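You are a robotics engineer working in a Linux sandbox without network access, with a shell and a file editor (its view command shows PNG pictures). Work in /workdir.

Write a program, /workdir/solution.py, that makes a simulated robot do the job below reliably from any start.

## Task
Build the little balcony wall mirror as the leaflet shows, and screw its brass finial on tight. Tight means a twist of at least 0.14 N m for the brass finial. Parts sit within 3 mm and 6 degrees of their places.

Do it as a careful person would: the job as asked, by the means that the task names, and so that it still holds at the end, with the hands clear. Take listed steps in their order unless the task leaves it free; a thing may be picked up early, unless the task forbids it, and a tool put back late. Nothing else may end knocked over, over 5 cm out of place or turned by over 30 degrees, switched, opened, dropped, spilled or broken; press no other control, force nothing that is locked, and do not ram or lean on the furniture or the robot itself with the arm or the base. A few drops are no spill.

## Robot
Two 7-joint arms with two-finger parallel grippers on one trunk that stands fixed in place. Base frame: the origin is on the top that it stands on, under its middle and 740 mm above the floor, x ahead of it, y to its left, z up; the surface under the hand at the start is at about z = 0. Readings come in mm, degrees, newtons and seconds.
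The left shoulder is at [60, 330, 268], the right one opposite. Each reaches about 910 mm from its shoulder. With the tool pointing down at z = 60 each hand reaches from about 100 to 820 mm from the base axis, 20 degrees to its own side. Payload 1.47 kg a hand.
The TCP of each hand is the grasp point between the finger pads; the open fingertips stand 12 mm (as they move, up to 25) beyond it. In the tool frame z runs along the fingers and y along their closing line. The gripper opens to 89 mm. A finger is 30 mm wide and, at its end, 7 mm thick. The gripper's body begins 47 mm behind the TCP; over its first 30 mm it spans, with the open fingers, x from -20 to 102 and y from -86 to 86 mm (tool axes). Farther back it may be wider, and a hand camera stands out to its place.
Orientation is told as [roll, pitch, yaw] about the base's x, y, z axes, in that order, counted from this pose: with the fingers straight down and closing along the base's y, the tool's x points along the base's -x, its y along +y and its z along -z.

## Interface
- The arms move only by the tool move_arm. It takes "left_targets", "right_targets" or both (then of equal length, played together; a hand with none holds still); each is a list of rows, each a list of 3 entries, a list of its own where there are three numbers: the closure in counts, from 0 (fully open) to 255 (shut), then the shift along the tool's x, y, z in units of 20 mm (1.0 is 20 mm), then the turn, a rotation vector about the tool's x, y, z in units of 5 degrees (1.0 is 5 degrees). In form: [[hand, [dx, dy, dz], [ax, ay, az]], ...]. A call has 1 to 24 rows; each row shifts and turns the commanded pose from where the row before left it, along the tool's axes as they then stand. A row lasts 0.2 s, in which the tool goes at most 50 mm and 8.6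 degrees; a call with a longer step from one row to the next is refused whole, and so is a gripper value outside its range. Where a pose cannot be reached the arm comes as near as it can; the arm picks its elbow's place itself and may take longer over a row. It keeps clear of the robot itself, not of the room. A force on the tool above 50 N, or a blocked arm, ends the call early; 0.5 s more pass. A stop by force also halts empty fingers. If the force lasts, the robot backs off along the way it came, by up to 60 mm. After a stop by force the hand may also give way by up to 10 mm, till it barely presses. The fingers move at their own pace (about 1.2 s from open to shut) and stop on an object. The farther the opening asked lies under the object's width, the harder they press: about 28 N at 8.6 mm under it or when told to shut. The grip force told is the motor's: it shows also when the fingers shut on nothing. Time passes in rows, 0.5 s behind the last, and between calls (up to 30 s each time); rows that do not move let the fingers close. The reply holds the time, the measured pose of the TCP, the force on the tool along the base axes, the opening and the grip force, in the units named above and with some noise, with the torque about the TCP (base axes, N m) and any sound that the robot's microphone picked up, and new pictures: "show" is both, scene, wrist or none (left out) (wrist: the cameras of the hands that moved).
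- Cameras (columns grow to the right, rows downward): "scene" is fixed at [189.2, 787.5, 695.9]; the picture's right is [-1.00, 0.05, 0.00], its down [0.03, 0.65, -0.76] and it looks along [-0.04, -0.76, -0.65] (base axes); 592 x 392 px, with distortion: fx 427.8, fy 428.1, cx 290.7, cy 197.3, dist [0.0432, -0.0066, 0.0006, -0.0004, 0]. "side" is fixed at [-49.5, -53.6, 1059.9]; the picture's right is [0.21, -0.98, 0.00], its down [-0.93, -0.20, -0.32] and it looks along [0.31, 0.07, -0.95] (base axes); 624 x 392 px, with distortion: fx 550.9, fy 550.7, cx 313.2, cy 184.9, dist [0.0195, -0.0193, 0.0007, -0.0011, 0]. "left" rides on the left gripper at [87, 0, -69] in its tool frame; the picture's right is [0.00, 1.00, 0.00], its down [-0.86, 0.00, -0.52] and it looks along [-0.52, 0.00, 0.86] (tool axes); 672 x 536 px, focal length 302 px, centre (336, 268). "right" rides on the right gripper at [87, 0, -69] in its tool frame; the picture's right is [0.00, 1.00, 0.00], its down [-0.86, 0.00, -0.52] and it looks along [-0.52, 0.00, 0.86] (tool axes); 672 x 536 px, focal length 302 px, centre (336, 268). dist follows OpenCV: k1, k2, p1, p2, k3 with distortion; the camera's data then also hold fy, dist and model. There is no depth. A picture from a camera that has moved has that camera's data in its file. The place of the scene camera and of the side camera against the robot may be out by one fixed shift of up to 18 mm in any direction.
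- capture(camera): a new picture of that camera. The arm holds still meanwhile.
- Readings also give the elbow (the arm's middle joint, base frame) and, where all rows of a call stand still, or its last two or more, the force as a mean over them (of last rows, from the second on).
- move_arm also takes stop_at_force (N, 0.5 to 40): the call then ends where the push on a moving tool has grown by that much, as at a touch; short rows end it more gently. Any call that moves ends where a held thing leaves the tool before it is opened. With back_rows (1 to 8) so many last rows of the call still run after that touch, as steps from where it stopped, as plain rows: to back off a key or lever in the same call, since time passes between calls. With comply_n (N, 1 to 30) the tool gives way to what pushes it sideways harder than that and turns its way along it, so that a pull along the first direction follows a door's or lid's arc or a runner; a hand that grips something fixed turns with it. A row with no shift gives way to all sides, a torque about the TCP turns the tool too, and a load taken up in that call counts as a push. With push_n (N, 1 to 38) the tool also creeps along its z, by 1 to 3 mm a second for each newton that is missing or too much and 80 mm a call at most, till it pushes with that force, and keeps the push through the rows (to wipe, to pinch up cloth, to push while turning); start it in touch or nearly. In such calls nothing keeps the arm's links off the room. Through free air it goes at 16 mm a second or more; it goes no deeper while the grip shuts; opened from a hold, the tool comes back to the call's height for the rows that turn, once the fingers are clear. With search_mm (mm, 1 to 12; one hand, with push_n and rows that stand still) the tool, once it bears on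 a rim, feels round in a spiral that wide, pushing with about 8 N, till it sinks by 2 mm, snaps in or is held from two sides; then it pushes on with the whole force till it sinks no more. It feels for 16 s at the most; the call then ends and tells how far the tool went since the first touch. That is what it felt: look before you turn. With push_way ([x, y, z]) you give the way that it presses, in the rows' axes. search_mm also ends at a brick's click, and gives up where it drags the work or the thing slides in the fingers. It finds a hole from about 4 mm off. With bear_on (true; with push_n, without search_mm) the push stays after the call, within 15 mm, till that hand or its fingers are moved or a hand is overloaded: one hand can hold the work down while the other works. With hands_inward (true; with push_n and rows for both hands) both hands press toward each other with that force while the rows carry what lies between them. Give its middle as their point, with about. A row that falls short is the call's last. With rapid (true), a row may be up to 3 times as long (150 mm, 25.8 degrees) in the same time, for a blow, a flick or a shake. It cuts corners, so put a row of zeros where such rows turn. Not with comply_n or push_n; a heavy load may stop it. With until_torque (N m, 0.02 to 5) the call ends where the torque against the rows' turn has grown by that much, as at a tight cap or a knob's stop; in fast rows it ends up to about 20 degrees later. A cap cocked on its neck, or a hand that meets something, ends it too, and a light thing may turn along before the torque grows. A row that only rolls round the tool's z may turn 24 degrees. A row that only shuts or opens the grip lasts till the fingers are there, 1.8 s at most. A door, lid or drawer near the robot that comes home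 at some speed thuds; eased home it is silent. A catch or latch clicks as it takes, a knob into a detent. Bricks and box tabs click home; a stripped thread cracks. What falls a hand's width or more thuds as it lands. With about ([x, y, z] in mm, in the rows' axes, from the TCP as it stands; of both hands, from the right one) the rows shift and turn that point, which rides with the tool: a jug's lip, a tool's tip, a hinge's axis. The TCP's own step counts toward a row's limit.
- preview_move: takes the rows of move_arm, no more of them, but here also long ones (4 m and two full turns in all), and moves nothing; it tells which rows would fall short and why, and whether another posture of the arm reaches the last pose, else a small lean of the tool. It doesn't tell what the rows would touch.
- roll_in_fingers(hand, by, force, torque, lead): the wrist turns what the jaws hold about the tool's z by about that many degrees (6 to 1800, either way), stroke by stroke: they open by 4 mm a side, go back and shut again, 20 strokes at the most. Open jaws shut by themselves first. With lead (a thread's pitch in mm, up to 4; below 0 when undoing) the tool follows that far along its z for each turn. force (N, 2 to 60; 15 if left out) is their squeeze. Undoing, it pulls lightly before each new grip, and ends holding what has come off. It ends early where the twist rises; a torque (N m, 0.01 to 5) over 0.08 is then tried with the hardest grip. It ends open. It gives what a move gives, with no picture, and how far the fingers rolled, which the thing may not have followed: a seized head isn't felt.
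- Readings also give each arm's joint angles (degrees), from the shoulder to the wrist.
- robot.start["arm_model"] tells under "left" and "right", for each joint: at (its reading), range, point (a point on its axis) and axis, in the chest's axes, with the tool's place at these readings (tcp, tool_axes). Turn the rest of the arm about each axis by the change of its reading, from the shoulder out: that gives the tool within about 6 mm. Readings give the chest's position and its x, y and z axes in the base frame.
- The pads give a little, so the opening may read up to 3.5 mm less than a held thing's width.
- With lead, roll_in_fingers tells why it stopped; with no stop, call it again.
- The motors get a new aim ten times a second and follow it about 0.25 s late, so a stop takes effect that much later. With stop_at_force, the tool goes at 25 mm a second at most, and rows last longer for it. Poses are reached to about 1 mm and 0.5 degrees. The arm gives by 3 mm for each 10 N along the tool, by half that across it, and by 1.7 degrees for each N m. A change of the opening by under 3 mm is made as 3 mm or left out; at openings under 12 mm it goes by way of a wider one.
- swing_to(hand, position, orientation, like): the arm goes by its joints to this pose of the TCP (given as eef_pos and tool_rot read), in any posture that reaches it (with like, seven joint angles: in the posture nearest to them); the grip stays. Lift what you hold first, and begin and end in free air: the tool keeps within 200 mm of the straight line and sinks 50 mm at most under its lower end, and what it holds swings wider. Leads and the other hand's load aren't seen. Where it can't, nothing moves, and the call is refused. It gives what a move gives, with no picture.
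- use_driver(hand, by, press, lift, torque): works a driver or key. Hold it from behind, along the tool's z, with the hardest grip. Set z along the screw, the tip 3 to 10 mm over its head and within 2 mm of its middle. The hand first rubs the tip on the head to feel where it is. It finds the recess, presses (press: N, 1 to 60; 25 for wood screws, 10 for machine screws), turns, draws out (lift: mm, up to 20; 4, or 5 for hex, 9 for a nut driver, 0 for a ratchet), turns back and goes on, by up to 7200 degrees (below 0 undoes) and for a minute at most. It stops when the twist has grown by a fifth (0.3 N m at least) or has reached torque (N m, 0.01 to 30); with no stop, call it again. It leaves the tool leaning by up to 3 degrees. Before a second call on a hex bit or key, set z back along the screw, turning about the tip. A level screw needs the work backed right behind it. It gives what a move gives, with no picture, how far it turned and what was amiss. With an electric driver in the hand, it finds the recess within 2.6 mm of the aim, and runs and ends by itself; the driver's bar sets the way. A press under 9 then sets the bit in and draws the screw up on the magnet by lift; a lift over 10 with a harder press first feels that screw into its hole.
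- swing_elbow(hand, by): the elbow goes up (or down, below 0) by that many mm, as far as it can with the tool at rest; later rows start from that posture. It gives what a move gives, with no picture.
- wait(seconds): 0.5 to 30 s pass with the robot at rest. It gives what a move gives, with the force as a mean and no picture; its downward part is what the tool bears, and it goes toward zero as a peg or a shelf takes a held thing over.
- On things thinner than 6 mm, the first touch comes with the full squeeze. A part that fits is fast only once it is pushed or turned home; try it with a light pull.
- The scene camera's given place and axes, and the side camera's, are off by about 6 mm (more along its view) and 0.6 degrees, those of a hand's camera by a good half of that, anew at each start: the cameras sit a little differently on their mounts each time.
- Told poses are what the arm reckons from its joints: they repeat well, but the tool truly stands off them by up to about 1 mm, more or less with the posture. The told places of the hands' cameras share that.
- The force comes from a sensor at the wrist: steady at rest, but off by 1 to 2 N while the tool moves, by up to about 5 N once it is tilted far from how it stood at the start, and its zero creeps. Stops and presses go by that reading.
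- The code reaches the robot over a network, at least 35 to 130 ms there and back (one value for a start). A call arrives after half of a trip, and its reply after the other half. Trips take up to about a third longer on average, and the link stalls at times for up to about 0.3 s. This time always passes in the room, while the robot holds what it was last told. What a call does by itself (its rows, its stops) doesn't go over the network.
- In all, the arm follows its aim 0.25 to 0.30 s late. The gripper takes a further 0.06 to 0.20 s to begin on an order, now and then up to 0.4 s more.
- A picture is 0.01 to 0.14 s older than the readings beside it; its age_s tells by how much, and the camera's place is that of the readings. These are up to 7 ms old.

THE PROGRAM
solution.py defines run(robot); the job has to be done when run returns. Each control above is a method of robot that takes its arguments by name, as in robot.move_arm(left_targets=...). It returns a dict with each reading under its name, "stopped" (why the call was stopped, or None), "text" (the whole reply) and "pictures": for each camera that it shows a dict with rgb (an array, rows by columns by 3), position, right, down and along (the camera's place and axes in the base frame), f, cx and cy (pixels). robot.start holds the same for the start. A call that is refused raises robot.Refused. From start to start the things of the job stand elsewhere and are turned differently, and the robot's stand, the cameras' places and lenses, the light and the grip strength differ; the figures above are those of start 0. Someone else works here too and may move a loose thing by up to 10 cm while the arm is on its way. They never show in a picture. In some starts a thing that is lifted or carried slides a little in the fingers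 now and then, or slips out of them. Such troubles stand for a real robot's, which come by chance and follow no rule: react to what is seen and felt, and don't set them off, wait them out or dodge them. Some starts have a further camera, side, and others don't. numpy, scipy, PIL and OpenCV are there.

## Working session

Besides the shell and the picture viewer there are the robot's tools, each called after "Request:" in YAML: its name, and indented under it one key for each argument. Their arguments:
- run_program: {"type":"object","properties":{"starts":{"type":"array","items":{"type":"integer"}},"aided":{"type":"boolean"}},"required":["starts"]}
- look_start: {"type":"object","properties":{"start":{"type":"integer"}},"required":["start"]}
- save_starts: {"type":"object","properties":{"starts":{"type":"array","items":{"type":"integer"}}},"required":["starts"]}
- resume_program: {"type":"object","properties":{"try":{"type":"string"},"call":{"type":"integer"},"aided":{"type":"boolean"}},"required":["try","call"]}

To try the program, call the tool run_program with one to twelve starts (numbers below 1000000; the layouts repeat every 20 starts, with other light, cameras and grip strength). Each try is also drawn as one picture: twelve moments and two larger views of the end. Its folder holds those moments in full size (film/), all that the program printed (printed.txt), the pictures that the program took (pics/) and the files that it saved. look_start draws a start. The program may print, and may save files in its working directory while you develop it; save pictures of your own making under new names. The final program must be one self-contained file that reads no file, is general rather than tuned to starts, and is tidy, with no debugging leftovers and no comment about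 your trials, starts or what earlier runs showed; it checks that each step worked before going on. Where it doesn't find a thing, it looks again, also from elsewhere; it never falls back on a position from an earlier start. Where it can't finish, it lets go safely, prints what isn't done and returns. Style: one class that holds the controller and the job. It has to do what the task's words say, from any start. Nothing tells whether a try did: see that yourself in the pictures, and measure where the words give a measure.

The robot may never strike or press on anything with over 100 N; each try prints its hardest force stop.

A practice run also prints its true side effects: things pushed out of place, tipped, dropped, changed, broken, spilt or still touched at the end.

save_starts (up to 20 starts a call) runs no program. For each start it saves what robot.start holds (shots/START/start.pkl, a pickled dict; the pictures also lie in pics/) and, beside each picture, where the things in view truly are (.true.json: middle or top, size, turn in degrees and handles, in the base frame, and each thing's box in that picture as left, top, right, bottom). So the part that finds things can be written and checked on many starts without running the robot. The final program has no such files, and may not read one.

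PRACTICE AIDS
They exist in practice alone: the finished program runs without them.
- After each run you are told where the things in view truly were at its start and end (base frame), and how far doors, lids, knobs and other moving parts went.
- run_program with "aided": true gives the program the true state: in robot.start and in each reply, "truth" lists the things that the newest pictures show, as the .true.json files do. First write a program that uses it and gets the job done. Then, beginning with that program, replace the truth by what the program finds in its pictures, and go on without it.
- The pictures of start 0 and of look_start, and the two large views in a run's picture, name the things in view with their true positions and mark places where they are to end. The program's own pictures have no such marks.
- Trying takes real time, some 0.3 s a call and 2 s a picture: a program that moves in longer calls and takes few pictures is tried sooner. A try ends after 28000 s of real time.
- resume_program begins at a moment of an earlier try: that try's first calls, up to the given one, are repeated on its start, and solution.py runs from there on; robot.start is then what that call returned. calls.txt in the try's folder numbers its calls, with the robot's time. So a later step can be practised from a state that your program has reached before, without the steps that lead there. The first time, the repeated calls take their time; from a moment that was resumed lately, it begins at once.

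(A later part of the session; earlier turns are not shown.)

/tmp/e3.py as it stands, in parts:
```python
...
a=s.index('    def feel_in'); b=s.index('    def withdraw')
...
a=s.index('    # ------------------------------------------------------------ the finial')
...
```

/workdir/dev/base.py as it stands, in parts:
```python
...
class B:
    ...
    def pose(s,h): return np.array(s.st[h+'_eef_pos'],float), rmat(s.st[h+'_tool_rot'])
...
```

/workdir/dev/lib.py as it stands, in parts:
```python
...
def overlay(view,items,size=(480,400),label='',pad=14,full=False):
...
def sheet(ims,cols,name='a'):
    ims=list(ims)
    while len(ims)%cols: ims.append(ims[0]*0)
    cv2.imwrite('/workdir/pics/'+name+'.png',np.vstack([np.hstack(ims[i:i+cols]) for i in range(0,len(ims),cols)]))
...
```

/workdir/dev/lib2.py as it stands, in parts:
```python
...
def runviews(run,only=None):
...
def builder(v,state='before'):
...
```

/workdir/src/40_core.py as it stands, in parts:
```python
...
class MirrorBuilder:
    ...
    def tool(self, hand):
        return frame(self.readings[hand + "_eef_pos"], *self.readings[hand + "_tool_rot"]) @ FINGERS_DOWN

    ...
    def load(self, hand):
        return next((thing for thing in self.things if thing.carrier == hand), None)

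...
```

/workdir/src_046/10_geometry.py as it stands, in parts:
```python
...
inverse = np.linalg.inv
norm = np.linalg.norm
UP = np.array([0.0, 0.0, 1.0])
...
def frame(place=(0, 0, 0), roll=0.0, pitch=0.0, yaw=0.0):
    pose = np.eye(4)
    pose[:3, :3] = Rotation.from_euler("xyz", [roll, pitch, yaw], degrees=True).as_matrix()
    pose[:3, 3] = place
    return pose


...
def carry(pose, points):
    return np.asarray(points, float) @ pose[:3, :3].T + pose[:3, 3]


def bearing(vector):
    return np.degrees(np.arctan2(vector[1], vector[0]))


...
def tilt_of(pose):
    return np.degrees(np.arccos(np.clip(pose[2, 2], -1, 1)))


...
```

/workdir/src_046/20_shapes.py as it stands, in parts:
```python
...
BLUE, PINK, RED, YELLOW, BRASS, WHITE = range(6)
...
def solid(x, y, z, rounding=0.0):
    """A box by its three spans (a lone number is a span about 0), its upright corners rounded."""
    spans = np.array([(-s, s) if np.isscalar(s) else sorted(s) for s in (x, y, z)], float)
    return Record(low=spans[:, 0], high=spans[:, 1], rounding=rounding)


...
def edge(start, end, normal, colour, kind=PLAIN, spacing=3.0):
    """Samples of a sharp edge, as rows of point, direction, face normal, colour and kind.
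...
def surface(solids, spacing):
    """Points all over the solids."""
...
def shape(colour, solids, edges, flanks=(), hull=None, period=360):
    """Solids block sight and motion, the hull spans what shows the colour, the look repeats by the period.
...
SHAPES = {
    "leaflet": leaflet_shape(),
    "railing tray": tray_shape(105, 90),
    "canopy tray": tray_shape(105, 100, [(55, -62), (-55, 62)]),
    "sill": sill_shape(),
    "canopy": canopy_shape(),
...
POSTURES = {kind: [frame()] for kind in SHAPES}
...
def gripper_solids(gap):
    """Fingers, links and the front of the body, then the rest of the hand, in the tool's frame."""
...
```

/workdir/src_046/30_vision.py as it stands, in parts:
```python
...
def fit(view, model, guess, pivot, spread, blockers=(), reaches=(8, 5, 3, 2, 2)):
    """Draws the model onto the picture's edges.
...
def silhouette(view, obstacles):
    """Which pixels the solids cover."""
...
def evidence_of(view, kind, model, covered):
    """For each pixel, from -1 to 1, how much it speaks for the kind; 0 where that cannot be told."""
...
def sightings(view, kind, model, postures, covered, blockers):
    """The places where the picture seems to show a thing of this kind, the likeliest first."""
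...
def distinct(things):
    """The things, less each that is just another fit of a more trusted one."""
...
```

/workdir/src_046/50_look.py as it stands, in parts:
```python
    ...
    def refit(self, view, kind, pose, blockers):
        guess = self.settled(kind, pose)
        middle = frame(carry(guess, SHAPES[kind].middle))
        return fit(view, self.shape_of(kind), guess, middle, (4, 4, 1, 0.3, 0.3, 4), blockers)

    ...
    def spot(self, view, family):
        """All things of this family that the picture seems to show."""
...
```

```bash
cd /workdir && cat src/30_vision.py; cat dev/sv.py
```

```text
# ---------------------------------------------------------------- pictures

def ramp(value, low, high):
    return np.clip((value - low) / (high - low), 0, 1)


def hues(rgb):
    """Red over green, green over blue, and brightness, as logarithms."""
    logs = np.log(np.maximum(rgb, 0) + 6)
    return logs[..., 0] - logs[..., 1], logs[..., 1] - logs[..., 2], logs[..., 1]


def colour_gains(rgb):
    """Gains that take the colour cast out of a picture which shows mostly the wooden top."""
    warm, deep, light = hues(cv2.blur(rgb, (5, 5))[:480:4, ::4].astype(float))
    wood = (light > 4.1) & (np.abs(warm - 0.3) < 0.25) & (np.abs(deep - 0.38) < 0.33)
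    if wood.mean() < 0.1:
        return np.ones(3)
    wood &= warm + deep > np.median((warm + deep)[wood])
    return np.exp([0.17 - np.median(warm[wood]), 0, np.median(deep[wood]) - 0.25])


def likeness(rgb):
    """How much each pixel is like each of the colours, from 0 to 1, along a new last axis."""
    warm, deep, light = hues(rgb)
    return np.stack([
        ramp(-warm - deep, 0.25, 0.55),
        ramp(warm, 0.27, 0.47) * ramp(-deep, -0.05, 0.1),
        ramp(warm, 0.5, 0.75) * ramp(0.3 - np.abs(deep - 0.15), -0.1, 0.05),
        ramp(deep, 0.55, 0.85) * ramp(-warm, -0.75, -0.55),
        ramp(deep, 0.4, 0.62) * ramp(-warm, -0.9, -0.7),
        ramp(-np.abs(warm + deep), -0.29, -0.17) * ramp(light, 3.8, 4.2),
    ], -1)


def project(view, points):
    local = carry(inverse(view.camera), points)
    return local[:, :2] / np.maximum(local[:, 2:], 1.0) * view.focal + view.centre


def ground(view, pixel, height):
    """The point at that height which the pixel shows."""
    ray = (pixel - view.centre) / view.focal @ view.camera[:3, :2].T + view.camera[:3, 2]
    return view.camera[:3, 3] + ray * (height - view.camera[2, 3]) / np.minimum(ray[..., 2:], -0.05)


def contour(model, eye):
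    """The edge points that face the eye, their outward normals across the line of sight, colours, kinds."""
    points, along, normals = model.edges[:, 0:3], model.edges[:, 3:6], model.edges[:, 6:9]
    sight = eye - points
    sight /= norm(sight, axis=1, keepdims=True)
    across = np.cross(along, sight)
    least = np.where(model.edges[:, 10] == PAINTED, 0.75, 0.1)
    facing = ((normals * sight).sum(1) > least) & (norm(across, axis=1) > 0.2)
    rows = [np.c_[points, across, model.edges[:, 9:]][facing]]
    radius, height, radial, axial, colour = model.flanks.T
    cosine = (radius - axial * (eye[2] - height) / radial) / max(norm(eye[:2]), 1e-6)
    for side in (-1, 1):
        angle = np.arctan2(eye[1], eye[0]) + side * np.arccos(np.clip(cosine, -1, 1))
        out = np.c_[np.cos(angle), np.sin(angle)]
        rows.append(np.c_[out * radius[:, None], height, out * radial[:, None], axial, colour,
                          np.full_like(colour, PLAIN)][np.abs(cosine) < 1])
    rows = np.vstack(rows)
    return rows[~hidden(eye, rows[:, :3], model.solids, -0.3)]


def in_sight(view, points, blockers, margin):
    free = np.ones(len(points), bool)
    for place, solids in blockers:
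        back = inverse(place)
        free &= ~hidden(carry(back, view.camera[:3, 3]), carry(back, points), solids, margin)
    return free


def visible_contour(view, model, pose, blockers):
    """The contour in the base frame, without what lies outside the picture or behind the blockers."""
    members, parts = [(pose, model)] + [(pose @ seat, rider) for seat, rider in model.riders], []
    for place, member in members:
        rows = contour(member, carry(inverse(place), view.camera[:3, 3]))
        rows[:, :3], rows[:, 3:6] = carry(place, rows[:, :3]), rows[:, 3:6] @ place[:3, :3].T
        others = [(other, body.solids) for other, body in members if other is not place]
        parts.append(rows[in_sight(view, rows[:, :3], others, 0.3)])
    rows = np.vstack(parts)
    pixels = project(view, rows[:, :3])
    keep = ((pixels > 3) & (pixels < np.array(view.image.shape[1::-1]) - (4, 38))).all(1)
    keep &= in_sight(view, rows[:, :3], blockers, 1.0)
    return rows[keep], keep.mean() if len(keep) else 0.0


def find_edges(view, pixels, normals, colours, kinds, reach):
    """Along each normal: the offset, in its lengths, of the likeliest edge, and how clear it is (0 to 1)."""
    width = int(np.clip(round(reach * 0.8), 5, 8))
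    steps = np.arange(-2 * reach - width - 1, 2 * reach + width + 1.1) / 2
    lines = 0
    for aside in (-0.8, 0.8):
        spots = (pixels[:, None] + steps[None, :, None] * normals[:, None]
                 + aside * (normals[:, ::-1] * (-1, 1))[:, None]).astype(np.float32)
        lines = lines + cv2.remap(view.image, spots[..., 0], spots[..., 1], cv2.INTER_CUBIC,
                                  borderMode=cv2.BORDER_REPLICATE) / 2
    every = np.arange(len(pixels))
    inner = np.arange(width + 1, len(steps) - width - 1)
    slope = np.pad(norm(lines[:, 2:] - lines[:, :-2], axis=2), ((0, 0), (1, 1)))

    def sides(values):
        return (sum(values[:, inner - k] for k in range(2, width + 1)) / (width - 1),
                sum(values[:, inner + k] for k in range(2, width + 1)) / (width - 1))

    own, beyond = sides(likeness(lines)[every, :, colours.astype(int)])
    light, light_beyond = sides(lines.mean(2) + 15)
    sharp = ramp(slope[:, inner] / (light + light_beyond), 0.01, 0.06)
    score = np.where(kinds[:, None] == HOLLOW, ramp(1 - light_beyond / light, 0.02, 0.3) * (0.3 + 0.7 * own),
                     np.maximum(own - beyond, 0.55 * own)) * sharp
    score *= (slope[:, inner] >= slope[:, inner - 1]) & (slope[:, inner] > slope[:, inner + 1])
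    strength = slope[:, inner] / (slope[:, inner].max(1, keepdims=True) + 1e-6)
    best = (score * (0.1 + 0.9 * strength) * np.exp(-0.5 * (steps[inner] / (0.8 * reach)) ** 2)).argmax(1)
    before, peak, after = (slope[every, inner[best] + k] for k in (-1, 0, 1))
    fine = np.clip(0.25 * (before - after) / np.minimum(before - 2 * peak + after, -1e-6), -0.25, 0.25)
    return steps[inner[best]] + fine, score[every, best]


def fit(view, model, guess, pivot, spread, blockers=(), reaches=(8, 5, 3, 2, 2)):
    """Draws the model onto the picture's edges.

    The pose may differ from the guess by about the spread: three shifts and three turns, in the pivot's frame.
    Blur and glare swell or shrink a whole outline a little, which is fitted along.
    The result tells the pose, the share of its contour in sight, the share and number of points that match,
    and how well each point at an end does.
    """
    change, local, firmness = np.zeros(7), inverse(pivot) @ guess, 1 / np.square((*spread, 0.3))
    to_camera = inverse(view.camera) @ pivot
    result = nothing = Record(pose=guess, seen=0.0, match=0.0, hits=0.0, ends=np.zeros(0), change=change)
    for reach in reaches:
        pose = pivot @ twist(change) @ local
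        rows, seen = visible_contour(view, model, pose, blockers)
        if len(rows) < 12:
            return nothing
        pixels = project(view, rows[:, :3])
        normals = (rows[:, 3:6] @ view.camera[:3, :3])[:, :2]
        normals /= norm(normals, axis=1, keepdims=True)
        stride = np.maximum(1, view.focal / 1.7 / carry(inverse(view.camera), rows[:, :3])[:, 2])
        offsets, scores = find_edges(view, pixels, normals * stride[:, None], rows[:, 6], rows[:, 7], reach)
        planes = np.c_[normals, -(((pixels - view.centre) * normals).sum(1) + offsets * stride) / view.focal]
        fixed = carry(local @ inverse(pose), rows[:, :3])
        for _ in range(4):
            points = carry(twist(change), fixed)
            in_camera = carry(to_camera, points)
            scale = view.focal / in_camera[:, 2] / stride
            misses = (planes * in_camera).sum(1) * scale + change[6] / stride
            pushes = planes @ to_camera[:3, :3] * scale[:, None]
            slopes = np.c_[pushes, np.radians(np.cross(points - change[:3], pushes)), 1 / stride]
            weights = ramp(scores, 0.1, 0.5) / (1 + (misses / (0.2 * reach)) ** 2) / (0.3 * reach) ** 2
            change = change - np.linalg.solve(slopes.T @ (slopes * weights[:, None]) + np.diag(firmness),
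                                              slopes.T @ (weights * misses) + firmness * change)
        good = ramp(scores, 0.1, 0.3) * ramp(-np.abs(misses), -1.2, -0.6)
        pose = pivot @ twist(change) @ local
        spin = untwist(inverse(guess) @ pose)[5] if model.period == 0 else 0
        result = Record(pose=pose @ frame(yaw=-spin), seen=seen, match=good.mean(), hits=good.sum(),
                        ends=good[rows[:, 7] == END], change=change)
    return result


def silhouette(view, obstacles):
    """Which pixels the solids cover."""
    mask = np.zeros(view.image.shape[:2], np.uint8)
    for pose, solids in obstacles:
        for box in solids:
            points = carry(pose, surface([box], max(box.high - box.low) / 4))
            points = points[carry(inverse(view.camera), points)[:, 2] > 25]
            if len(points):
                cv2.fillConvexPoly(mask, cv2.convexHull(project(view, points).round().astype(np.int32)), 1)
    return cv2.dilate(mask, np.ones((5, 5))) > 0


def evidence_of(view, kind, model, covered):
    """For each pixel, from -1 to 1, how much it speaks for the kind; 0 where that cannot be told."""
    colours = likeness(view.image)
    share = colours[..., [model.colour] + [rider.colour for _, rider in model.riders if rider.colour != WHITE]].max(2)
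    if kind == "dome":
        light = hues(view.image)[2]
        share = share * ramp(light - cv2.GaussianBlur(light, (0, 0), 18), -0.2, 0.2)
    elif model.colour == WHITE:
        share = colours.max(2)
    elif kind in ("sill", "canopy"):
        width = int(70 * view.focal / max(view.camera[2, 3], 150)) | 1
        share = cv2.morphologyEx(cv2.medianBlur(np.float32(share), 5), cv2.MORPH_CLOSE, np.ones((width, width)))
    evidence = np.where(covered, 0, 2 * share - 1).astype(np.float32)
    evidence[-36:] = 0
    return evidence


def best_cover(view, model, rests, evidence, seed, slack):
    """Lays the model's outline over the evidence near the seed; gives the best contrast (up to 1) and pose."""
    outlines = []
    for rest in rests:
        middle = carry(rest, model.middle)
        corners = project(view, carry(shifted(rest, ground(view, seed, middle[2]) - middle), model.hull))
        outlines.append(cv2.convexHull((corners - seed).astype(np.float32))[:, 0])
    span = min(max(np.abs(corners).max() for corners in outlines), 500)
    zoom = min(1.0, 36 / span)
    half, play = int(span * zoom) + 6, int(slack * span * zoom) + 2
    warp = np.c_[np.eye(2) * zoom, half + play - seed * zoom]
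    patch = cv2.warpAffine(cv2.blur(evidence, (int(1 / zoom) | 1,) * 2), warp, (2 * (half + play) + 1,) * 2)
    best = (-1.0, None, None)
    for rest, corners in zip(rests, outlines):
        stencil = np.zeros((2 * half + 1,) * 2, np.uint8)
        cv2.fillConvexPoly(stencil, ((corners * zoom + half) * 16).round().astype(np.int32), 1, cv2.LINE_8, 4)
        ring = cv2.dilate(stencil, np.ones((7, 7))) - stencil
        weights = np.float32(stencil / max(stencil.sum(), 1) - ring / max(ring.sum(), 1)) / 2
        _, score, _, place = cv2.minMaxLoc(cv2.matchTemplate(patch, weights, cv2.TM_CCORR))
        if score > best[0]:
            best = (score, rest, seed + (np.array(place) - play) / zoom)
    score, rest, pixel = best
    middle = carry(rest, model.middle)
    return score, shifted(rest, ground(view, pixel, middle[2]) - middle), pixel


def sightings(view, kind, model, postures, covered, blockers):
    """The places where the picture seems to show a thing of this kind, the likeliest first."""
    evidence = evidence_of(view, kind, model, covered)
    size = np.sort(np.ptp(model.hull, axis=0))[1:] * view.focal / max(view.camera[2, 3], 100)
    width = int(size[0] * 0.6) | 1
    density = cv2.blur(np.maximum(evidence, 0), (width, width))
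    density *= in_workspace(ground(view, np.indices(density.shape[::-1]).T, carry(postures[0], model.middle)[2]))
    found = []
    for _ in range(8):
        _, peak, _, seed = cv2.minMaxLoc(density)
        if peak < 0.1:
            break
        cv2.circle(density, seed, int(size[0] * 0.7), 0, -1)
        seed = np.array(seed, float)
        for posture in postures:
            turns = [0] if model.period == 0 and tilt_of(posture) < 1 else range(0, 360, 10)
            score, pose, pixel = best_cover(view, model, [frame(yaw=a) @ posture for a in turns], evidence, seed, 0.8)
            for turns in (range(-15, 16, 3), range(-3, 4)) if score > 0.2 else ():
                score, pose, pixel = best_cover(view, model, [frame(yaw=a) @ pose for a in turns], evidence, pixel, 0.2)
            if score < 0.3 or not in_workspace(pose[:3, 3]):
                continue
            taken = cv2.convexHull(project(view, carry(pose, model.hull)).astype(np.int32))
            cv2.polylines(cv2.fillConvexPoly(density, taken, 0), [taken], True, 0, width)
            middle = frame(carry(pose, model.middle))
            for half_turn in (0, 180) if model.period and kind not in TRAYS + ("leaflet",) else (0,):
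                guess = middle @ frame(yaw=half_turn) @ inverse(middle) @ pose
                result = fit(view, model, guess, middle, (8, 8, 3, 1, 1, 5), blockers, (6, 4, 3, 2, 2))
                result.score = score
                found.append(result)
    return sorted(found, key=lambda result: -result.score - result.match)


def in_workspace(points):
    return (points[..., 0] > -40) & (points[..., 0] < 660) & (np.abs(points[..., 1]) < 720)


def table_end(view):
    """How far to the right the picture shows the wooden top without a break; the wall stands behind that."""
    rows = np.arange(-600, -800, -10)
    points = np.array([(x, y, 0) for y in rows for x in range(160, 441, 20)], float)
    pixels = project(view, points).astype(int)
    inside = pixels.clip(0, np.array(view.image.shape[1::-1]) - (1, 37))
    warm, deep, _ = hues(cv2.blur(view.image, (3, 3))[inside[:, 1], inside[:, 0]])
    wood = (inside == pixels).all(1) & (np.abs(warm + deep - 0.43) < 0.13)
    return rows[0] - 10 * int(np.cumprod(wood.reshape(len(rows), -1).sum(1) > 3).sum())


def detail(view, kind, pose):
    """How many pixels across the thing shows."""
    size = np.ptp(SHAPES[kind].hull, axis=0).prod() ** (1 / 3)
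    return size * view.focal / norm(carry(pose, SHAPES[kind].middle) - view.camera[:3, 3])


def overlap(one, other):
    """Whether two resting things claim the same ground."""
    prints = []
    for thing in (one, other):
        corners = carry(thing.pose, SHAPES[thing.kind].hull)[:, :2]
        corners = corners[:, None] + 4 * np.array([(1, 0), (0, 1), (-1, 0), (0, -1)])
        prints.append(cv2.convexHull(np.float32(corners).reshape(-1, 2)))
    return cv2.intersectConvexConvex(*prints)[0] > 0.25 * min(map(cv2.contourArea, prints))


def distinct(things):
    """The things, less each that is just another fit of a more trusted one."""
    kept = []
    for thing in sorted(things, key=lambda thing: -thing.trust):
        twins = (other.pose @ turn for other in kept if other.kind == thing.kind for turn in likenesses(thing.kind))
        if all(max(np.divide(apart(thing.pose, twin), (4, 12))) > 1 for twin in twins):
            kept.append(thing)
    return kept


def best_company(candidates, wanted):
    """The set of things with the most merit that do not overlap and has no more of a kind than wanted."""
    options = []
    for kind, count in wanted.items():
        own = sorted((thing for thing in candidates if thing.kind == kind), key=lambda thing: -thing.merit)[:8]
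        options.append([group for size in range(count + 1) for group in itertools.combinations(own, size)])
    companies = sorted((sum(groups, ()) for groups in itertools.product(*options)),
                       key=lambda company: -sum(thing.merit + 0.01 for thing in company))
    return next(company for company in companies
                if not any(overlap(*pair) for pair in itertools.combinations(company, 2)))


# show views: run n1,n2,.. kinds [full]
exec(open('/workdir/dev/lib2.py').read())
ims=[]
args=sys.argv[1:]; full='full' in args; args=[a for a in args if a!='full']
size=(740,600)
if args[0][0]=='x': size=tuple(map(int,args[0][1:].split(','))); args=args[1:]
for run,ns,kinds in zip(args[::3],args[1::3],args[2::3]):
    ns=[int(x) for x in ns.split(',')]; V=runviews(run,ns)
    for n in ns:
        v=V[n]; b=builder(v,'after')
        th=[t for t in b.things if t.kind in kinds.split(',') or (t.carrier in SIDES and 'held' in kinds)]
        ims.append(show(b,v,th,size,'%s #%d'%(v.run,n),full=full))
sheet(ims,min(len(ims),1500//size[0]))
```

View /workdir/runs/049_start96/film.png

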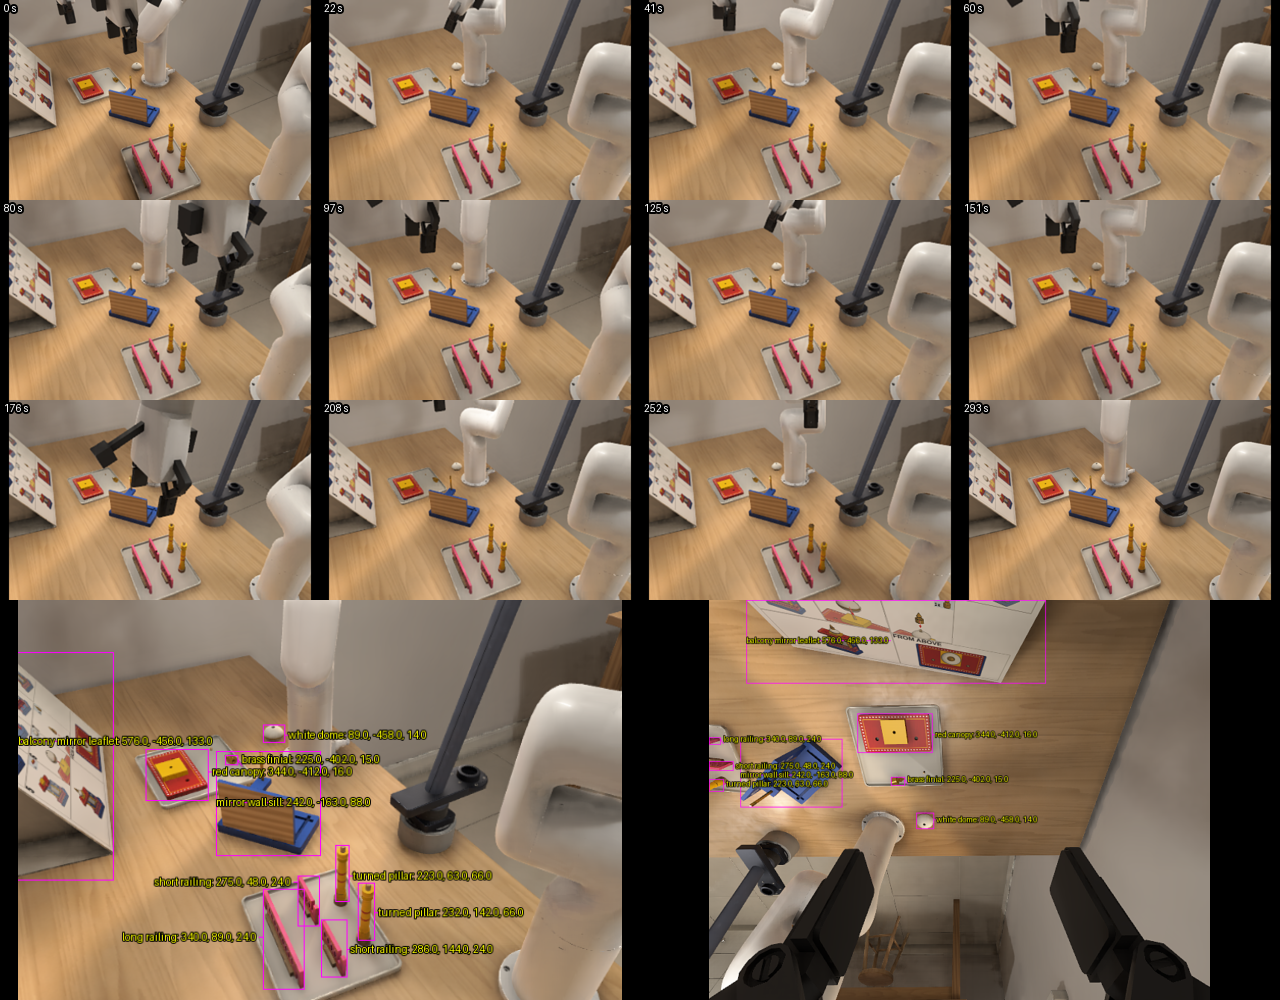

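```bash
cd /workdir && cat > dev/t65.py <<'EOF'
# leaflet finder on a run's first views
exec(open('/workdir/dev/lib2.py').read())
V=runviews(sys.argv[1]); ims=[]
for n,v in list(V.items())[:int(sys.argv[2])]:
    b=builder(v,None); model=SHAPES['leaflet']
    masks=[(v.tool,gripper_solids(v.gap)[0])]; cov=silhouette(v,masks)
    S=sightings(v,'leaflet',model,POSTURES['leaflet'],cov,masks); out=[]
    for s in S[:3]:
        r=b.refit(v,'leaflet',s.pose,masks); out.append('sc%.2f m%.2f s%.2f %s y%.0f'%(s.score,r.match,r.seen,r.pose[:3,3].round(),bearing(r.pose[:3,0])))
    print(n,v.hand,v.tool[:3,3].round(),v.gains.round(2),out)
    ev=evidence_of(v,'leaflet',model,cov)
    if len(ims)<6: ims+=[cv2.resize(np.ascontiguousarray(v.rgb),(480,383)),cv2.resize(np.dstack([np.uint8(127+127*ev)]*3),(480,383))]
cv2.imwrite('/workdir/pics/a.png',np.vstack([np.hstack(ims[0::2]),np.hstack(ims[1::2])])[...,::-1])
EOF
python3 dev/t65.py 049_start96 18
```

```text
6 right [ 260. -220.  400.] [0.91 1.   1.11] ['sc0.42 m0.47 s1.00 [ 482. -440.    2.] y-102', 'sc0.41 m0.47 s1.00 [ 482. -440.    2.] y-102', 'sc0.34 m0.26 s0.76 [ 531. -172.   -0.] y-99']
9 right [ 360. -200.  370.] [0.91 1.   1.11] []
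13 right [ 190. -230.  300.] [0.92 1.   1.11] ['sc0.34 m0.06 s1.00 [ 393. -216.    0.] y90']
17 right [ 260. -220.  400.] [0.91 1.   1.11] ['sc0.43 m0.47 s1.00 [ 481. -441.    2.] y-101', 'sc0.34 m0.30 s0.72 [ 525. -186.   -0.] y-98', 'sc0.34 m0.26 s0.77 [ 527. -174.   -0.] y-98']
20 right [ 360. -200.  370.] [0.91 1.   1.11] []
24 right [ 190. -230.  300.] [0.91 1.   1.11] ['sc0.36 m0.15 s0.99 [ 403. -197.    0.] y93']
28 right [ 340. -450.  370.] [0.91 1.   1.11] []
31 right [380.   1. 400.] [0.91 1.   1.11] ['sc0.33 m0.09 s0.68 [134. 128.   0.] y-55']
34 right [ 299. -400.  380.] [0.91 1.   1.11] ['sc0.48 m0.31 s1.00 [ 174. -309.   -0.] y-80', 'sc0.46 m0.29 s1.00 [ 409. -289.   -0.] y91', 'sc0.41 m0.27 s1.00 [ 424. -308.    0.] y84']
37 right [ 330. -100.  380.] [0.91 1.   1.11] ['sc0.30 m0.19 s0.82 [176. -81.  -0.] y-92']
40 right [200.  -0. 420.] [0.91 1.   1.11] ['sc0.42 m0.13 s1.00 [332. -45.  -0.] y91', 'sc0.34 m0.08 s0.96 [ 615. -232.    0.] y-161']
46 left [260. 220. 400.] [0.94 1.   1.08] ['sc0.33 m0.07 s1.00 [451. 692.   0.] y-132']
49 left [360. 200. 369.] [0.94 1.   1.09] ['sc0.35 m0.00 s0.00 [297. 612.   0.] y167', 'sc0.33 m0.00 s0.00 [288. 602.   0.] y172', 'sc0.33 m0.00 s0.00 [222. 595.   0.] y-180']
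53 left [190. 230. 300.] [0.94 1.   1.1 ] []
57 left [340. 450. 370.] [0.95 1.   1.09] ['sc0.40 m0.06 s0.77 [334. 672.  -0.] y-179', 'sc0.36 m0.03 s0.81 [294. 662.   0.] y178']
60 left [380.  -0. 399.] [0.94 1.   1.1 ] ['sc0.34 m0.06 s0.79 [210.  44.   0.] y-62', 'sc0.34 m0.08 s0.80 [205.  53.  -0.] y-63']
63 left [300. 401. 380.] [0.95 1.   1.09] ['sc0.39 m0.00 s0.00 [308. 693.   0.] y180']
66 left [330. 100. 380.] [0.94 1.   1.1 ] ['sc0.32 m0.00 s0.00 [337. 578.   0.] y-180']
```

View /workdir/pics/a.png

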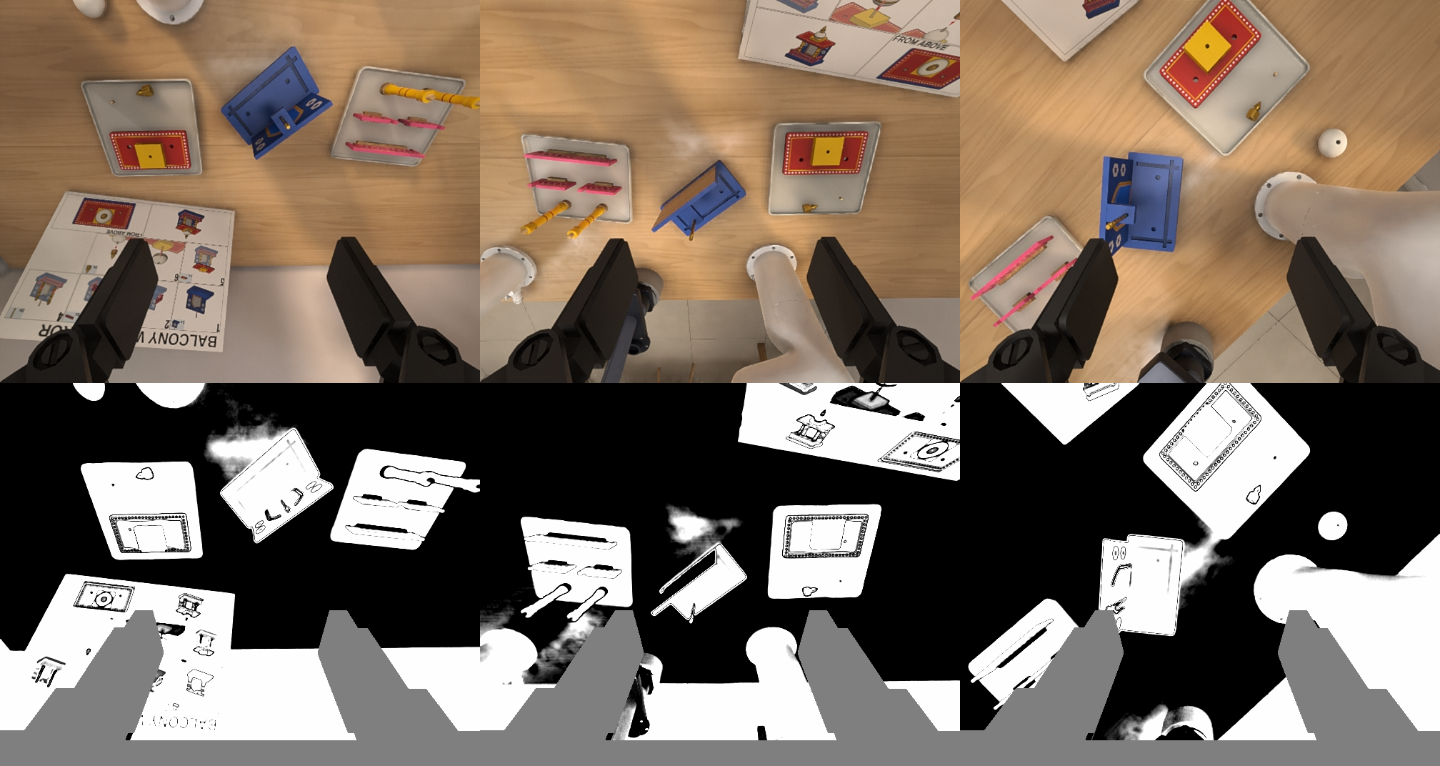

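```bash
cd /workdir && cat > dev/t66.py <<'EOF'
# leaflet finder on the first view of many runs
exec(open('/workdir/dev/lib2.py').read())
import re
if len(sys.argv)>2: exec(open(sys.argv[2]).read())
rows=[]; ims=[]
for run in sorted(glob.glob('/workdir/runs/0[34]*_start*')):
    name=run.split('/')[-1]
    if not re.match(sys.argv[1],name) or not glob.glob(run+'/views.pkl'): continue
    D=pickle.load(open(run+'/views.pkl','rb'))
    if not D or min(D)>12: continue
    try: v=runviews(name,[min(D)])[min(D)]
    except Exception: continue
    tr=[x for d in D.values() for x in d['truth'] or [] if 'leaflet' in x['name']]
    b=builder(v,None); t0=time.time(); F=sorted(b.spot(v,('leaflet',)),key=lambda t:-t.trust); dt=time.time()-t0
    masks=[(v.tool,gripper_solids(v.gap)[0])]
    S=sightings(v,'leaflet',SHAPES['leaflet'],POSTURES['leaflet'],silhouette(v,masks),masks)
    e=lambda p:norm(carry(p,SHAPES['leaflet'].middle)-tr[0]['centre']) if tr else -1
    S=sorted(S,key=lambda s:e(s.pose))
    if not F or F[0].trust<0.85 or e(F[0].pose)>8 or len(distinct(F))>1: print(name,tr and tr[0]['centre'],['%.2f e%.0f'%(t.trust,e(t.pose)) for t in F],'best sighting',S and 'sc%.2f m%.2f e%.0f'%(S[0].score,S[0].match,e(S[0].pose)),'%.1fs'%dt,flush=True)
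    rows.append((bool(F),S[0].score if S else 0))
    if not F and S: ims.append(overlay(v,[(SHAPES['leaflet'],S[0].pose,masks)],(740,600),name,full=True))
print(len(rows),'found',sum(r[0] for r in rows),'scores',np.percentile([r[1] for r in rows],[0,5,25,50,100]))
if ims: sheet(ims[:4],2)
EOF
timeout 550 python3 dev/t66.py '0(32|36|38|40|46|49)' 2>&1 | grep -v 'count mis'
```

```text
032_start1 [536.0, -101.0, 133.0] ['0.82 e11', '0.82 e11', '0.79 e11'] best sighting sc0.34 m1.00 e19 0.6s
032_start12 [517.0, -166.0, 133.0] ['0.99 e11', '0.99 e11', '0.99 e11', '0.99 e11', '0.98 e11'] best sighting sc0.44 m1.00 e18 0.6s
032_start13 [540.0, -247.0, 133.0] ['0.97 e12', '0.97 e12', '0.97 e12', '0.97 e12', '0.97 e12', '0.97 e12'] best sighting sc0.43 m1.00 e18 0.6s
032_start14 [573.0, -202.0, 133.0] ['0.98 e13', '0.98 e13'] best sighting sc0.44 m1.00 e19 0.5s
032_start15 [539.0, -270.0, 133.0] ['0.94 e12', '0.94 e12', '0.94 e12', '0.89 e12'] best sighting sc0.35 m0.96 e15 0.6s
032_start16 [576.0, -456.0, 133.0] ['0.85 e12'] best sighting sc0.41 m1.00 e20 0.6s
032_start17 [558.0, -313.0, 133.0] ['0.83 e13', '0.82 e13', '0.80 e13'] best sighting sc0.38 m1.00 e21 0.6s
032_start18 [593.0, -268.0, 133.0] ['0.97 e13', '0.97 e13', '0.97 e13', '0.97 e13', '0.97 e13', '0.97 e13'] best sighting sc0.38 m0.88 e14 0.6s
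032_start2 [493.0, -254.0, 133.0] ['0.99 e14', '0.76 e13'] best sighting sc0.40 m0.86 e15 0.5s
032_start3 [587.0, -346.0, 133.0] ['0.92 e12', '0.92 e12'] best sighting sc0.41 m1.00 e18 0.6s
032_start7 [549.0, -224.0, 133.0] ['0.97 e12', '0.87 e12', '0.87 e12', '0.87 e12'] best sighting sc0.38 m0.99 e14 0.5s
032_start8 [534.0, -229.0, 133.0] ['0.99 e12', '0.99 e12', '0.99 e12', '0.99 e12', '0.99 e12'] best sighting sc0.40 m1.00 e15 0.6s
036_start12 [517.0, -166.0, 133.0] ['0.98 e12', '0.98 e12', '0.98 e12', '0.98 e12', '0.98 e12'] best sighting sc0.44 m1.00 e19 0.6s
036_start14 [573.0, -202.0, 133.0] ['0.98 e13', '0.98 e13'] best sighting sc0.45 m1.00 e19 0.5s
036_start16 [576.0, -456.0, 133.0] ['0.83 e12'] best sighting sc0.42 m1.00 e20 0.7s
036_start18 [593.0, -268.0, 133.0] ['0.97 e13', '0.97 e13', '0.97 e13', '0.97 e13', '0.97 e13', '0.97 e13'] best sighting sc0.38 m0.88 e13 0.7s
036_start20 [589.0, -231.0, 133.0] ['0.99 e11', '0.99 e11', '0.99 e11', '0.99 e10', '0.99 e10', '0.99 e10', '0.95 e10'] best sighting sc0.41 m0.68 e7 0.7s
036_start24 [590.0, -204.0, 133.0] ['0.99 e10', '0.99 e10', '0.99 e10', '0.99 e10', '0.99 e10'] best sighting sc0.49 m1.00 e13 0.6s
036_start25 [592.0, -225.0, 133.0] ['0.99 e12', '0.99 e12', '0.99 e12', '0.99 e12', '0.99 e12', '0.88 e11'] best sighting sc0.48 m0.93 e12 0.6s
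036_start29 [570.0, -166.0, 133.0] ['1.00 e10', '1.00 e10'] best sighting sc0.43 m1.00 e13 0.6s
036_start31 [572.0, -155.0, 133.0] ['0.99 e12', '0.99 e12', '0.99 e12', '0.99 e12', '0.99 e12'] best sighting sc0.41 m1.00 e18 0.6s
036_start39 [554.0, -220.0, 133.0] ['0.98 e10', '0.98 e10', '0.98 e10', '0.98 e10', '0.98 e10', '0.98 e10'] best sighting sc0.41 m0.99 e17 0.6s
036_start7 [549.0, -224.0, 133.0] ['0.99 e10', '0.99 e10', '0.99 e10'] best sighting sc0.39 m1.00 e15 0.6s
038_start41 [536.0, -101.0, 133.0] [] best sighting sc0.36 m0.18 e137 0.7s
038_start42 [493.0, -254.0, 133.0] ['0.98 e11', '0.98 e11'] best sighting sc0.42 m1.00 e19 0.5s
038_start43 [587.0, -346.0, 133.0] ['0.85 e11', '0.85 e11', '0.84 e11'] best sighting sc0.36 m1.00 e19 0.6s
038_start44 [590.0, -204.0, 133.0] ['0.97 e11', '0.97 e11', '0.97 e11', '0.97 e11', '0.97 e11'] best sighting sc0.46 m1.00 e14 0.6s
038_start46 [519.0, -133.0, 133.0] ['0.92 e12', '0.91 e12', '0.91 e12', '0.91 e12'] best sighting sc0.37 m1.00 e20 0.5s
038_start48 [534.0, -229.0, 133.0] ['0.98 e12', '0.98 e12', '0.98 e12', '0.98 e12', '0.98 e12'] best sighting sc0.42 m1.00 e15 0.6s
038_start49 [570.0, -166.0, 133.0] ['0.97 e12', '0.97 e12', '0.97 e12'] best sighting sc0.44 m1.00 e15 0.6s
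038_start50 [563.0, -248.0, 133.0] ['0.99 e11', '0.99 e11', '0.99 e11', '0.99 e11', '0.99 e11', '0.99 e11', '0.99 e11'] best sighting sc0.32 m0.98 e13 0.7s
038_start53 [540.0, -247.0, 133.0] ['0.97 e12', '0.97 e12', '0.97 e12'] best sighting sc0.44 m1.00 e19 0.5s
038_start55 [539.0, -270.0, 133.0] ['0.95 e12', '0.95 e12', '0.95 e12'] best sighting sc0.43 m1.00 e18 0.5s
038_start57 [558.0, -313.0, 133.0] ['0.87 e13', '0.87 e13', '0.87 e13'] best sighting sc0.38 m1.00 e20 0.6s
038_start59 [554.0, -220.0, 133.0] ['0.99 e11', '0.99 e11', '0.99 e11', '0.99 e11', '0.99 e11'] best sighting sc0.42 m1.00 e14 0.6s
040_start60 [589.0, -231.0, 133.0] ['0.99 e10', '0.99 e10', '0.99 e10', '0.99 e10'] best sighting sc0.44 m1.00 e13 0.6s
040_start61 [536.0, -101.0, 133.0] ['0.95 e11'] best sighting sc0.34 m1.00 e20 0.6s
040_start62 [492.0, -254.0, 133.0] ['0.93 e13', '0.84 e12', '0.83 e12'] best sighting sc0.39 m0.84 e14 0.6s
040_start63 [587.0, -346.0, 133.0] ['0.87 e11', '0.87 e11'] best sighting sc0.40 m1.00 e19 0.6s
040_start64 [590.0, -204.0, 133.0] ['0.99 e10', '0.99 e10', '0.99 e10', '0.99 e10', '0.99 e10', '0.99 e10'] best sighting sc0.48 m1.00 e12 0.7s
040_start65 [592.0, -224.0, 133.0] ['0.99 e12', '0.99 e12', '0.99 e12', '0.99 e12', '0.99 e12', '0.99 e12', '0.99 e12'] best sighting sc0.51 m1.00 e16 0.7s
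040_start66 [520.0, -133.0, 133.0] ['0.87 e13', '0.87 e13', '0.86 e13', '0.86 e13'] best sighting sc0.36 m1.00 e21 0.6s
040_start67 [549.0, -224.0, 133.0] ['1.00 e11', '0.99 e11', '0.99 e11', '0.99 e11'] best sighting sc0.40 m1.00 e16 0.6s
040_start68 [534.0, -229.0, 133.0] ['0.95 e12', '0.95 e12', '0.95 e12', '0.95 e12', '0.95 e12', '0.95 e12', '0.95 e12'] best sighting sc0.40 m0.99 e13 0.6s
040_start69 [570.0, -166.0, 133.0] ['0.97 e11', '0.97 e11'] best sighting sc0.46 m1.00 e12 0.6s
040_start70 [563.0, -248.0, 133.0] ['0.97 e10', '0.97 e10', '0.97 e10', '0.97 e10', '0.97 e10'] best sighting sc0.42 m1.00 e14 0.6s
040_start71 [572.0, -155.0, 133.0] ['0.99 e12', '0.99 e12', '0.99 e12', '0.99 e12'] best sighting sc0.38 m1.00 e16 0.6s
046_start66 [520.0, -133.0, 133.0] ['0.87 e12', '0.87 e12', '0.87 e12', '0.86 e12'] best sighting sc0.36 m1.00 e21 0.6s
046_start72 [517.0, -166.0, 133.0] ['0.84 e11', '0.84 e11', '0.84 e11', '0.84 e11', '0.84 e11'] best sighting sc0.44 m1.00 e18 0.6s
046_start73 [540.0, -247.0, 133.0] ['0.96 e13', '0.96 e13', '0.96 e13'] best sighting sc0.44 m1.00 e19 0.6s
046_start74 [573.0, -202.0, 133.0] ['0.85 e12', '0.85 e12', '0.85 e12', '0.85 e12'] best sighting sc0.42 m1.00 e19 0.6s
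046_start75 [539.0, -270.0, 133.0] ['0.94 e13', '0.94 e13', '0.94 e13', '0.84 e13'] best sighting sc0.37 m0.95 e14 0.6s
046_start76 [576.0, -456.0, 133.0] ['0.89 e14'] best sighting sc0.42 m1.00 e20 0.6s
046_start77 [558.0, -313.0, 133.0] ['0.90 e14', '0.90 e14', '0.90 e14', '0.90 e14'] best sighting sc0.37 m1.00 e20 0.6s
046_start78 [593.0, -268.0, 133.0] ['0.99 e10', '0.99 e11', '0.99 e11', '0.99 e11', '0.99 e10', '0.99 e11'] best sighting sc0.41 m0.99 e11 0.6s
046_start79 [554.0, -220.0, 133.0] ['0.93 e12', '0.90 e12', '0.90 e12', '0.90 e12', '0.90 e12', '0.90 e12'] best sighting sc0.42 m1.00 e14 0.7s
046_start81 [536.0, -101.0, 133.0] ['0.82 e11', '0.82 e11', '0.82 e11'] best sighting sc0.34 m1.00 e19 0.6s
049_start75 [539.0, -270.0, 133.0] ['0.94 e12', '0.94 e12', '0.94 e12', '0.91 e12'] best sighting sc0.39 m0.95 e14 0.5s
049_start79 [554.0, -220.0, 133.0] ['0.98 e11', '0.98 e11', '0.98 e11', '0.98 e11', '0.98 e11'] best sighting sc0.42 m1.00 e14 0.6s
049_start82 [493.0, -254.0, 133.0] ['0.97 e12', '0.97 e12', '0.97 e12', '0.89 e13'] best sighting sc0.44 m1.00 e19 0.5s
049_start83 [587.0, -346.0, 133.0] ['0.94 e12', '0.94 e12', '0.94 e12'] best sighting sc0.36 m1.00 e17 0.6s
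049_start84 [590.0, -204.0, 133.0] ['1.00 e11', '1.00 e11', '0.99 e11', '0.99 e11', '0.99 e11', '0.99 e11'] best sighting sc0.50 m1.00 e13 0.6s
049_start85 [592.0, -224.0, 133.0] ['0.99 e10', '0.99 e10', '0.99 e10', '0.99 e10', '0.99 e10', '0.99 e10', '0.99 e10'] best sighting sc0.52 m1.00 e15 0.6s
049_start86 [520.0, -133.0, 133.0] ['0.91 e14', '0.90 e14', '0.89 e14'] best sighting sc0.37 m1.00 e21 0.6s
049_start87 [549.0, -224.0, 133.0] ['0.99 e12', '0.99 e12', '0.99 e12', '0.99 e12'] best sighting sc0.41 m1.00 e18 0.6s
049_start88 [534.0, -229.0, 133.0] ['0.93 e13', '0.93 e13', '0.93 e13', '0.93 e13', '0.93 e13', '0.93 e13'] best sighting sc0.42 m1.00 e17 0.6s
049_start89 [570.0, -166.0, 133.0] ['0.94 e11', '0.94 e11', '0.94 e11'] best sighting sc0.44 m0.63 e11 0.6s
049_start90 [563.0, -248.0, 133.0] ['0.99 e11', '0.99 e11', '0.99 e11', '0.99 e12', '0.98 e11'] best sighting sc0.33 m0.98 e15 0.6s
049_start96 [576.0, -456.0, 133.0] [] best sighting sc0.42 m1.00 e21 0.6s
69 found 67 scores [0.32 0.34 0.38 0.41 0.52]
```

View /workdir/pics/a.png

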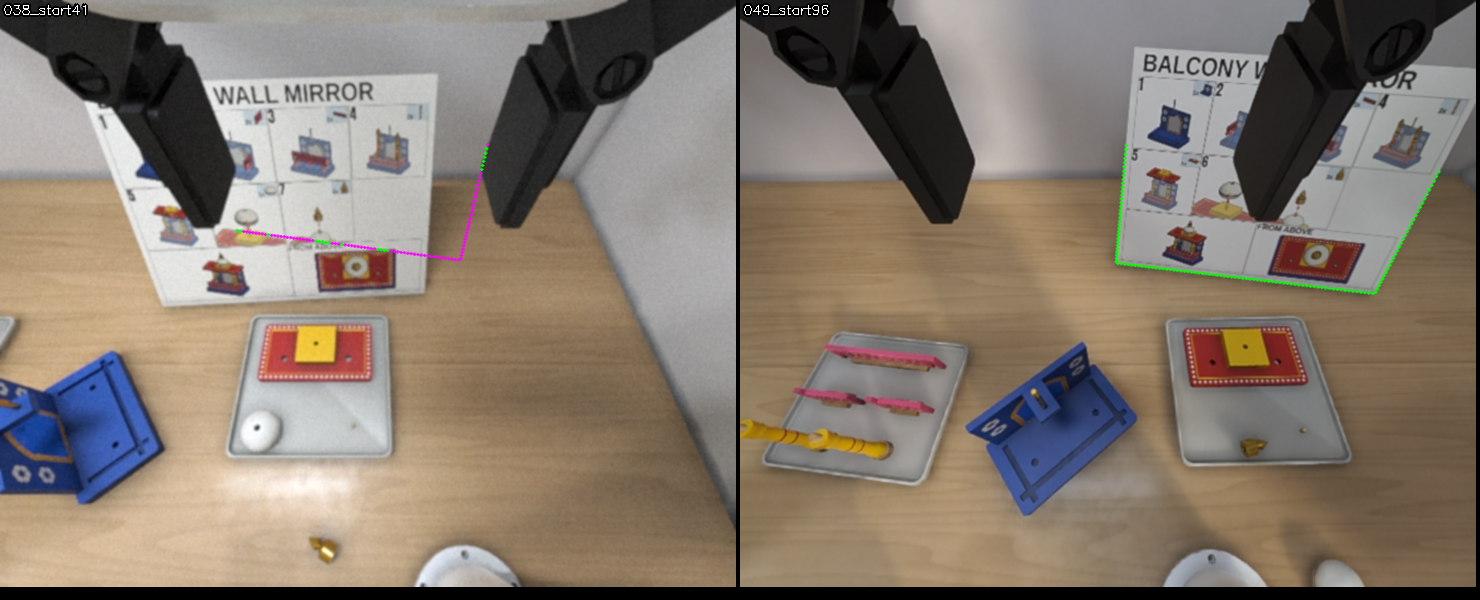

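```bash
cd /workdir && python3 - <<'EOF'
import json,glob
for s in (0,16):
  for f in glob.glob(f'shots/{s}/pics/*.true.json'):
    for t in json.load(open(f))['things']:
        if 'leaflet' in t['name']: print(s,t); break
    else: continue
    break
EOF
cat > dev/t67.py <<'EOF'
exec(open('/workdir/dev/lib2.py').read())
def make(w,h=190):
    corners = [(-w, h, 0), (-w, 0, 0), (w, 0, 0), (w, h, 0)]
    rows = [row for a, b in zip(corners, corners[1:]) for row in edge(a, b, UP, WHITE, spacing=6)]
    return shape(WHITE, [solid(w, (0, 313), (-100, 0))], rows, hull=surface([solid(w, (0, 313), 1)], 400.0))
data=[]
for name in ['040_start%d'%s for s in range(60,72)]+['049_start%d'%s for s in (83,87,88,90)]:
    D=pickle.load(open('/workdir/runs/'+name+'/views.pkl','rb')); v=runviews(name,[min(D)])[min(D)]
    tr=[x for d in D.values() for x in d['truth'] or [] if 'leaflet' in x['name']][0]
    g=[p for k,p,c,t in v.after if k=='leaflet']
    if g: data.append((v,tr,g[0]))
for w in (210,212,214,216,218):
    M=make(w); out=[]
    for v,tr,g in data:
        masks=[(v.tool,gripper_solids(v.gap)[0])]
        r=fit(v,M,g,g,(20,20,20,5,5,5),masks,(8,6,4,3,2,2,2))
        T=frame((*tr['centre'][:2],0),yaw=tr['yaw']); L=inverse(T)@r.pose
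        out.append([r.match,*L[:3,3],tilt_of(L),bearing(L[:3,0])])
    out=np.array(out); print(w,np.median(out,0),out.std(0))
EOF
python3 dev/t67.py
```

```text
0 {'name': 'balcony mirror leaflet', 'centre': [589.0, -231.0, 133.0], 'size': [420.0, 193.0, 265.0], 'yaw': -95.0, 'tilt': 0, 'foot_top_z': [0.0, 265.0], 'box': [345, -24, 592, 150]}
16 {'name': 'balcony mirror leaflet', 'centre': [576.0, -456.0, 133.0], 'size': [420.0, 193.0, 265.0], 'yaw': -99.0, 'tilt': 0, 'foot_top_z': [0.0, 265.0], 'box': [391, 69, 647, 264]}
210 [  1.     0.24 -96.8    5.7   60.02  -0.06] [0.   0.99 0.73 0.59 0.27 0.37]
212 [  1.    -0.35 -94.2    1.31  60.01  -0.05] [0.   0.89 0.83 0.61 0.23 0.36]
214 [  1.    -0.25 -91.34  -3.04  60.06  -0.02] [0.   1.4  0.96 0.61 0.23 0.35]
216 [  1.    -0.57 -88.59  -7.47  60.04  -0.02] [0.   2.09 1.15 0.62 0.21 0.35]
218 [  1.    -0.82 -85.93 -11.86  60.03  -0.04] [0.   2.83 1.35 0.63 0.22 0.35]
```

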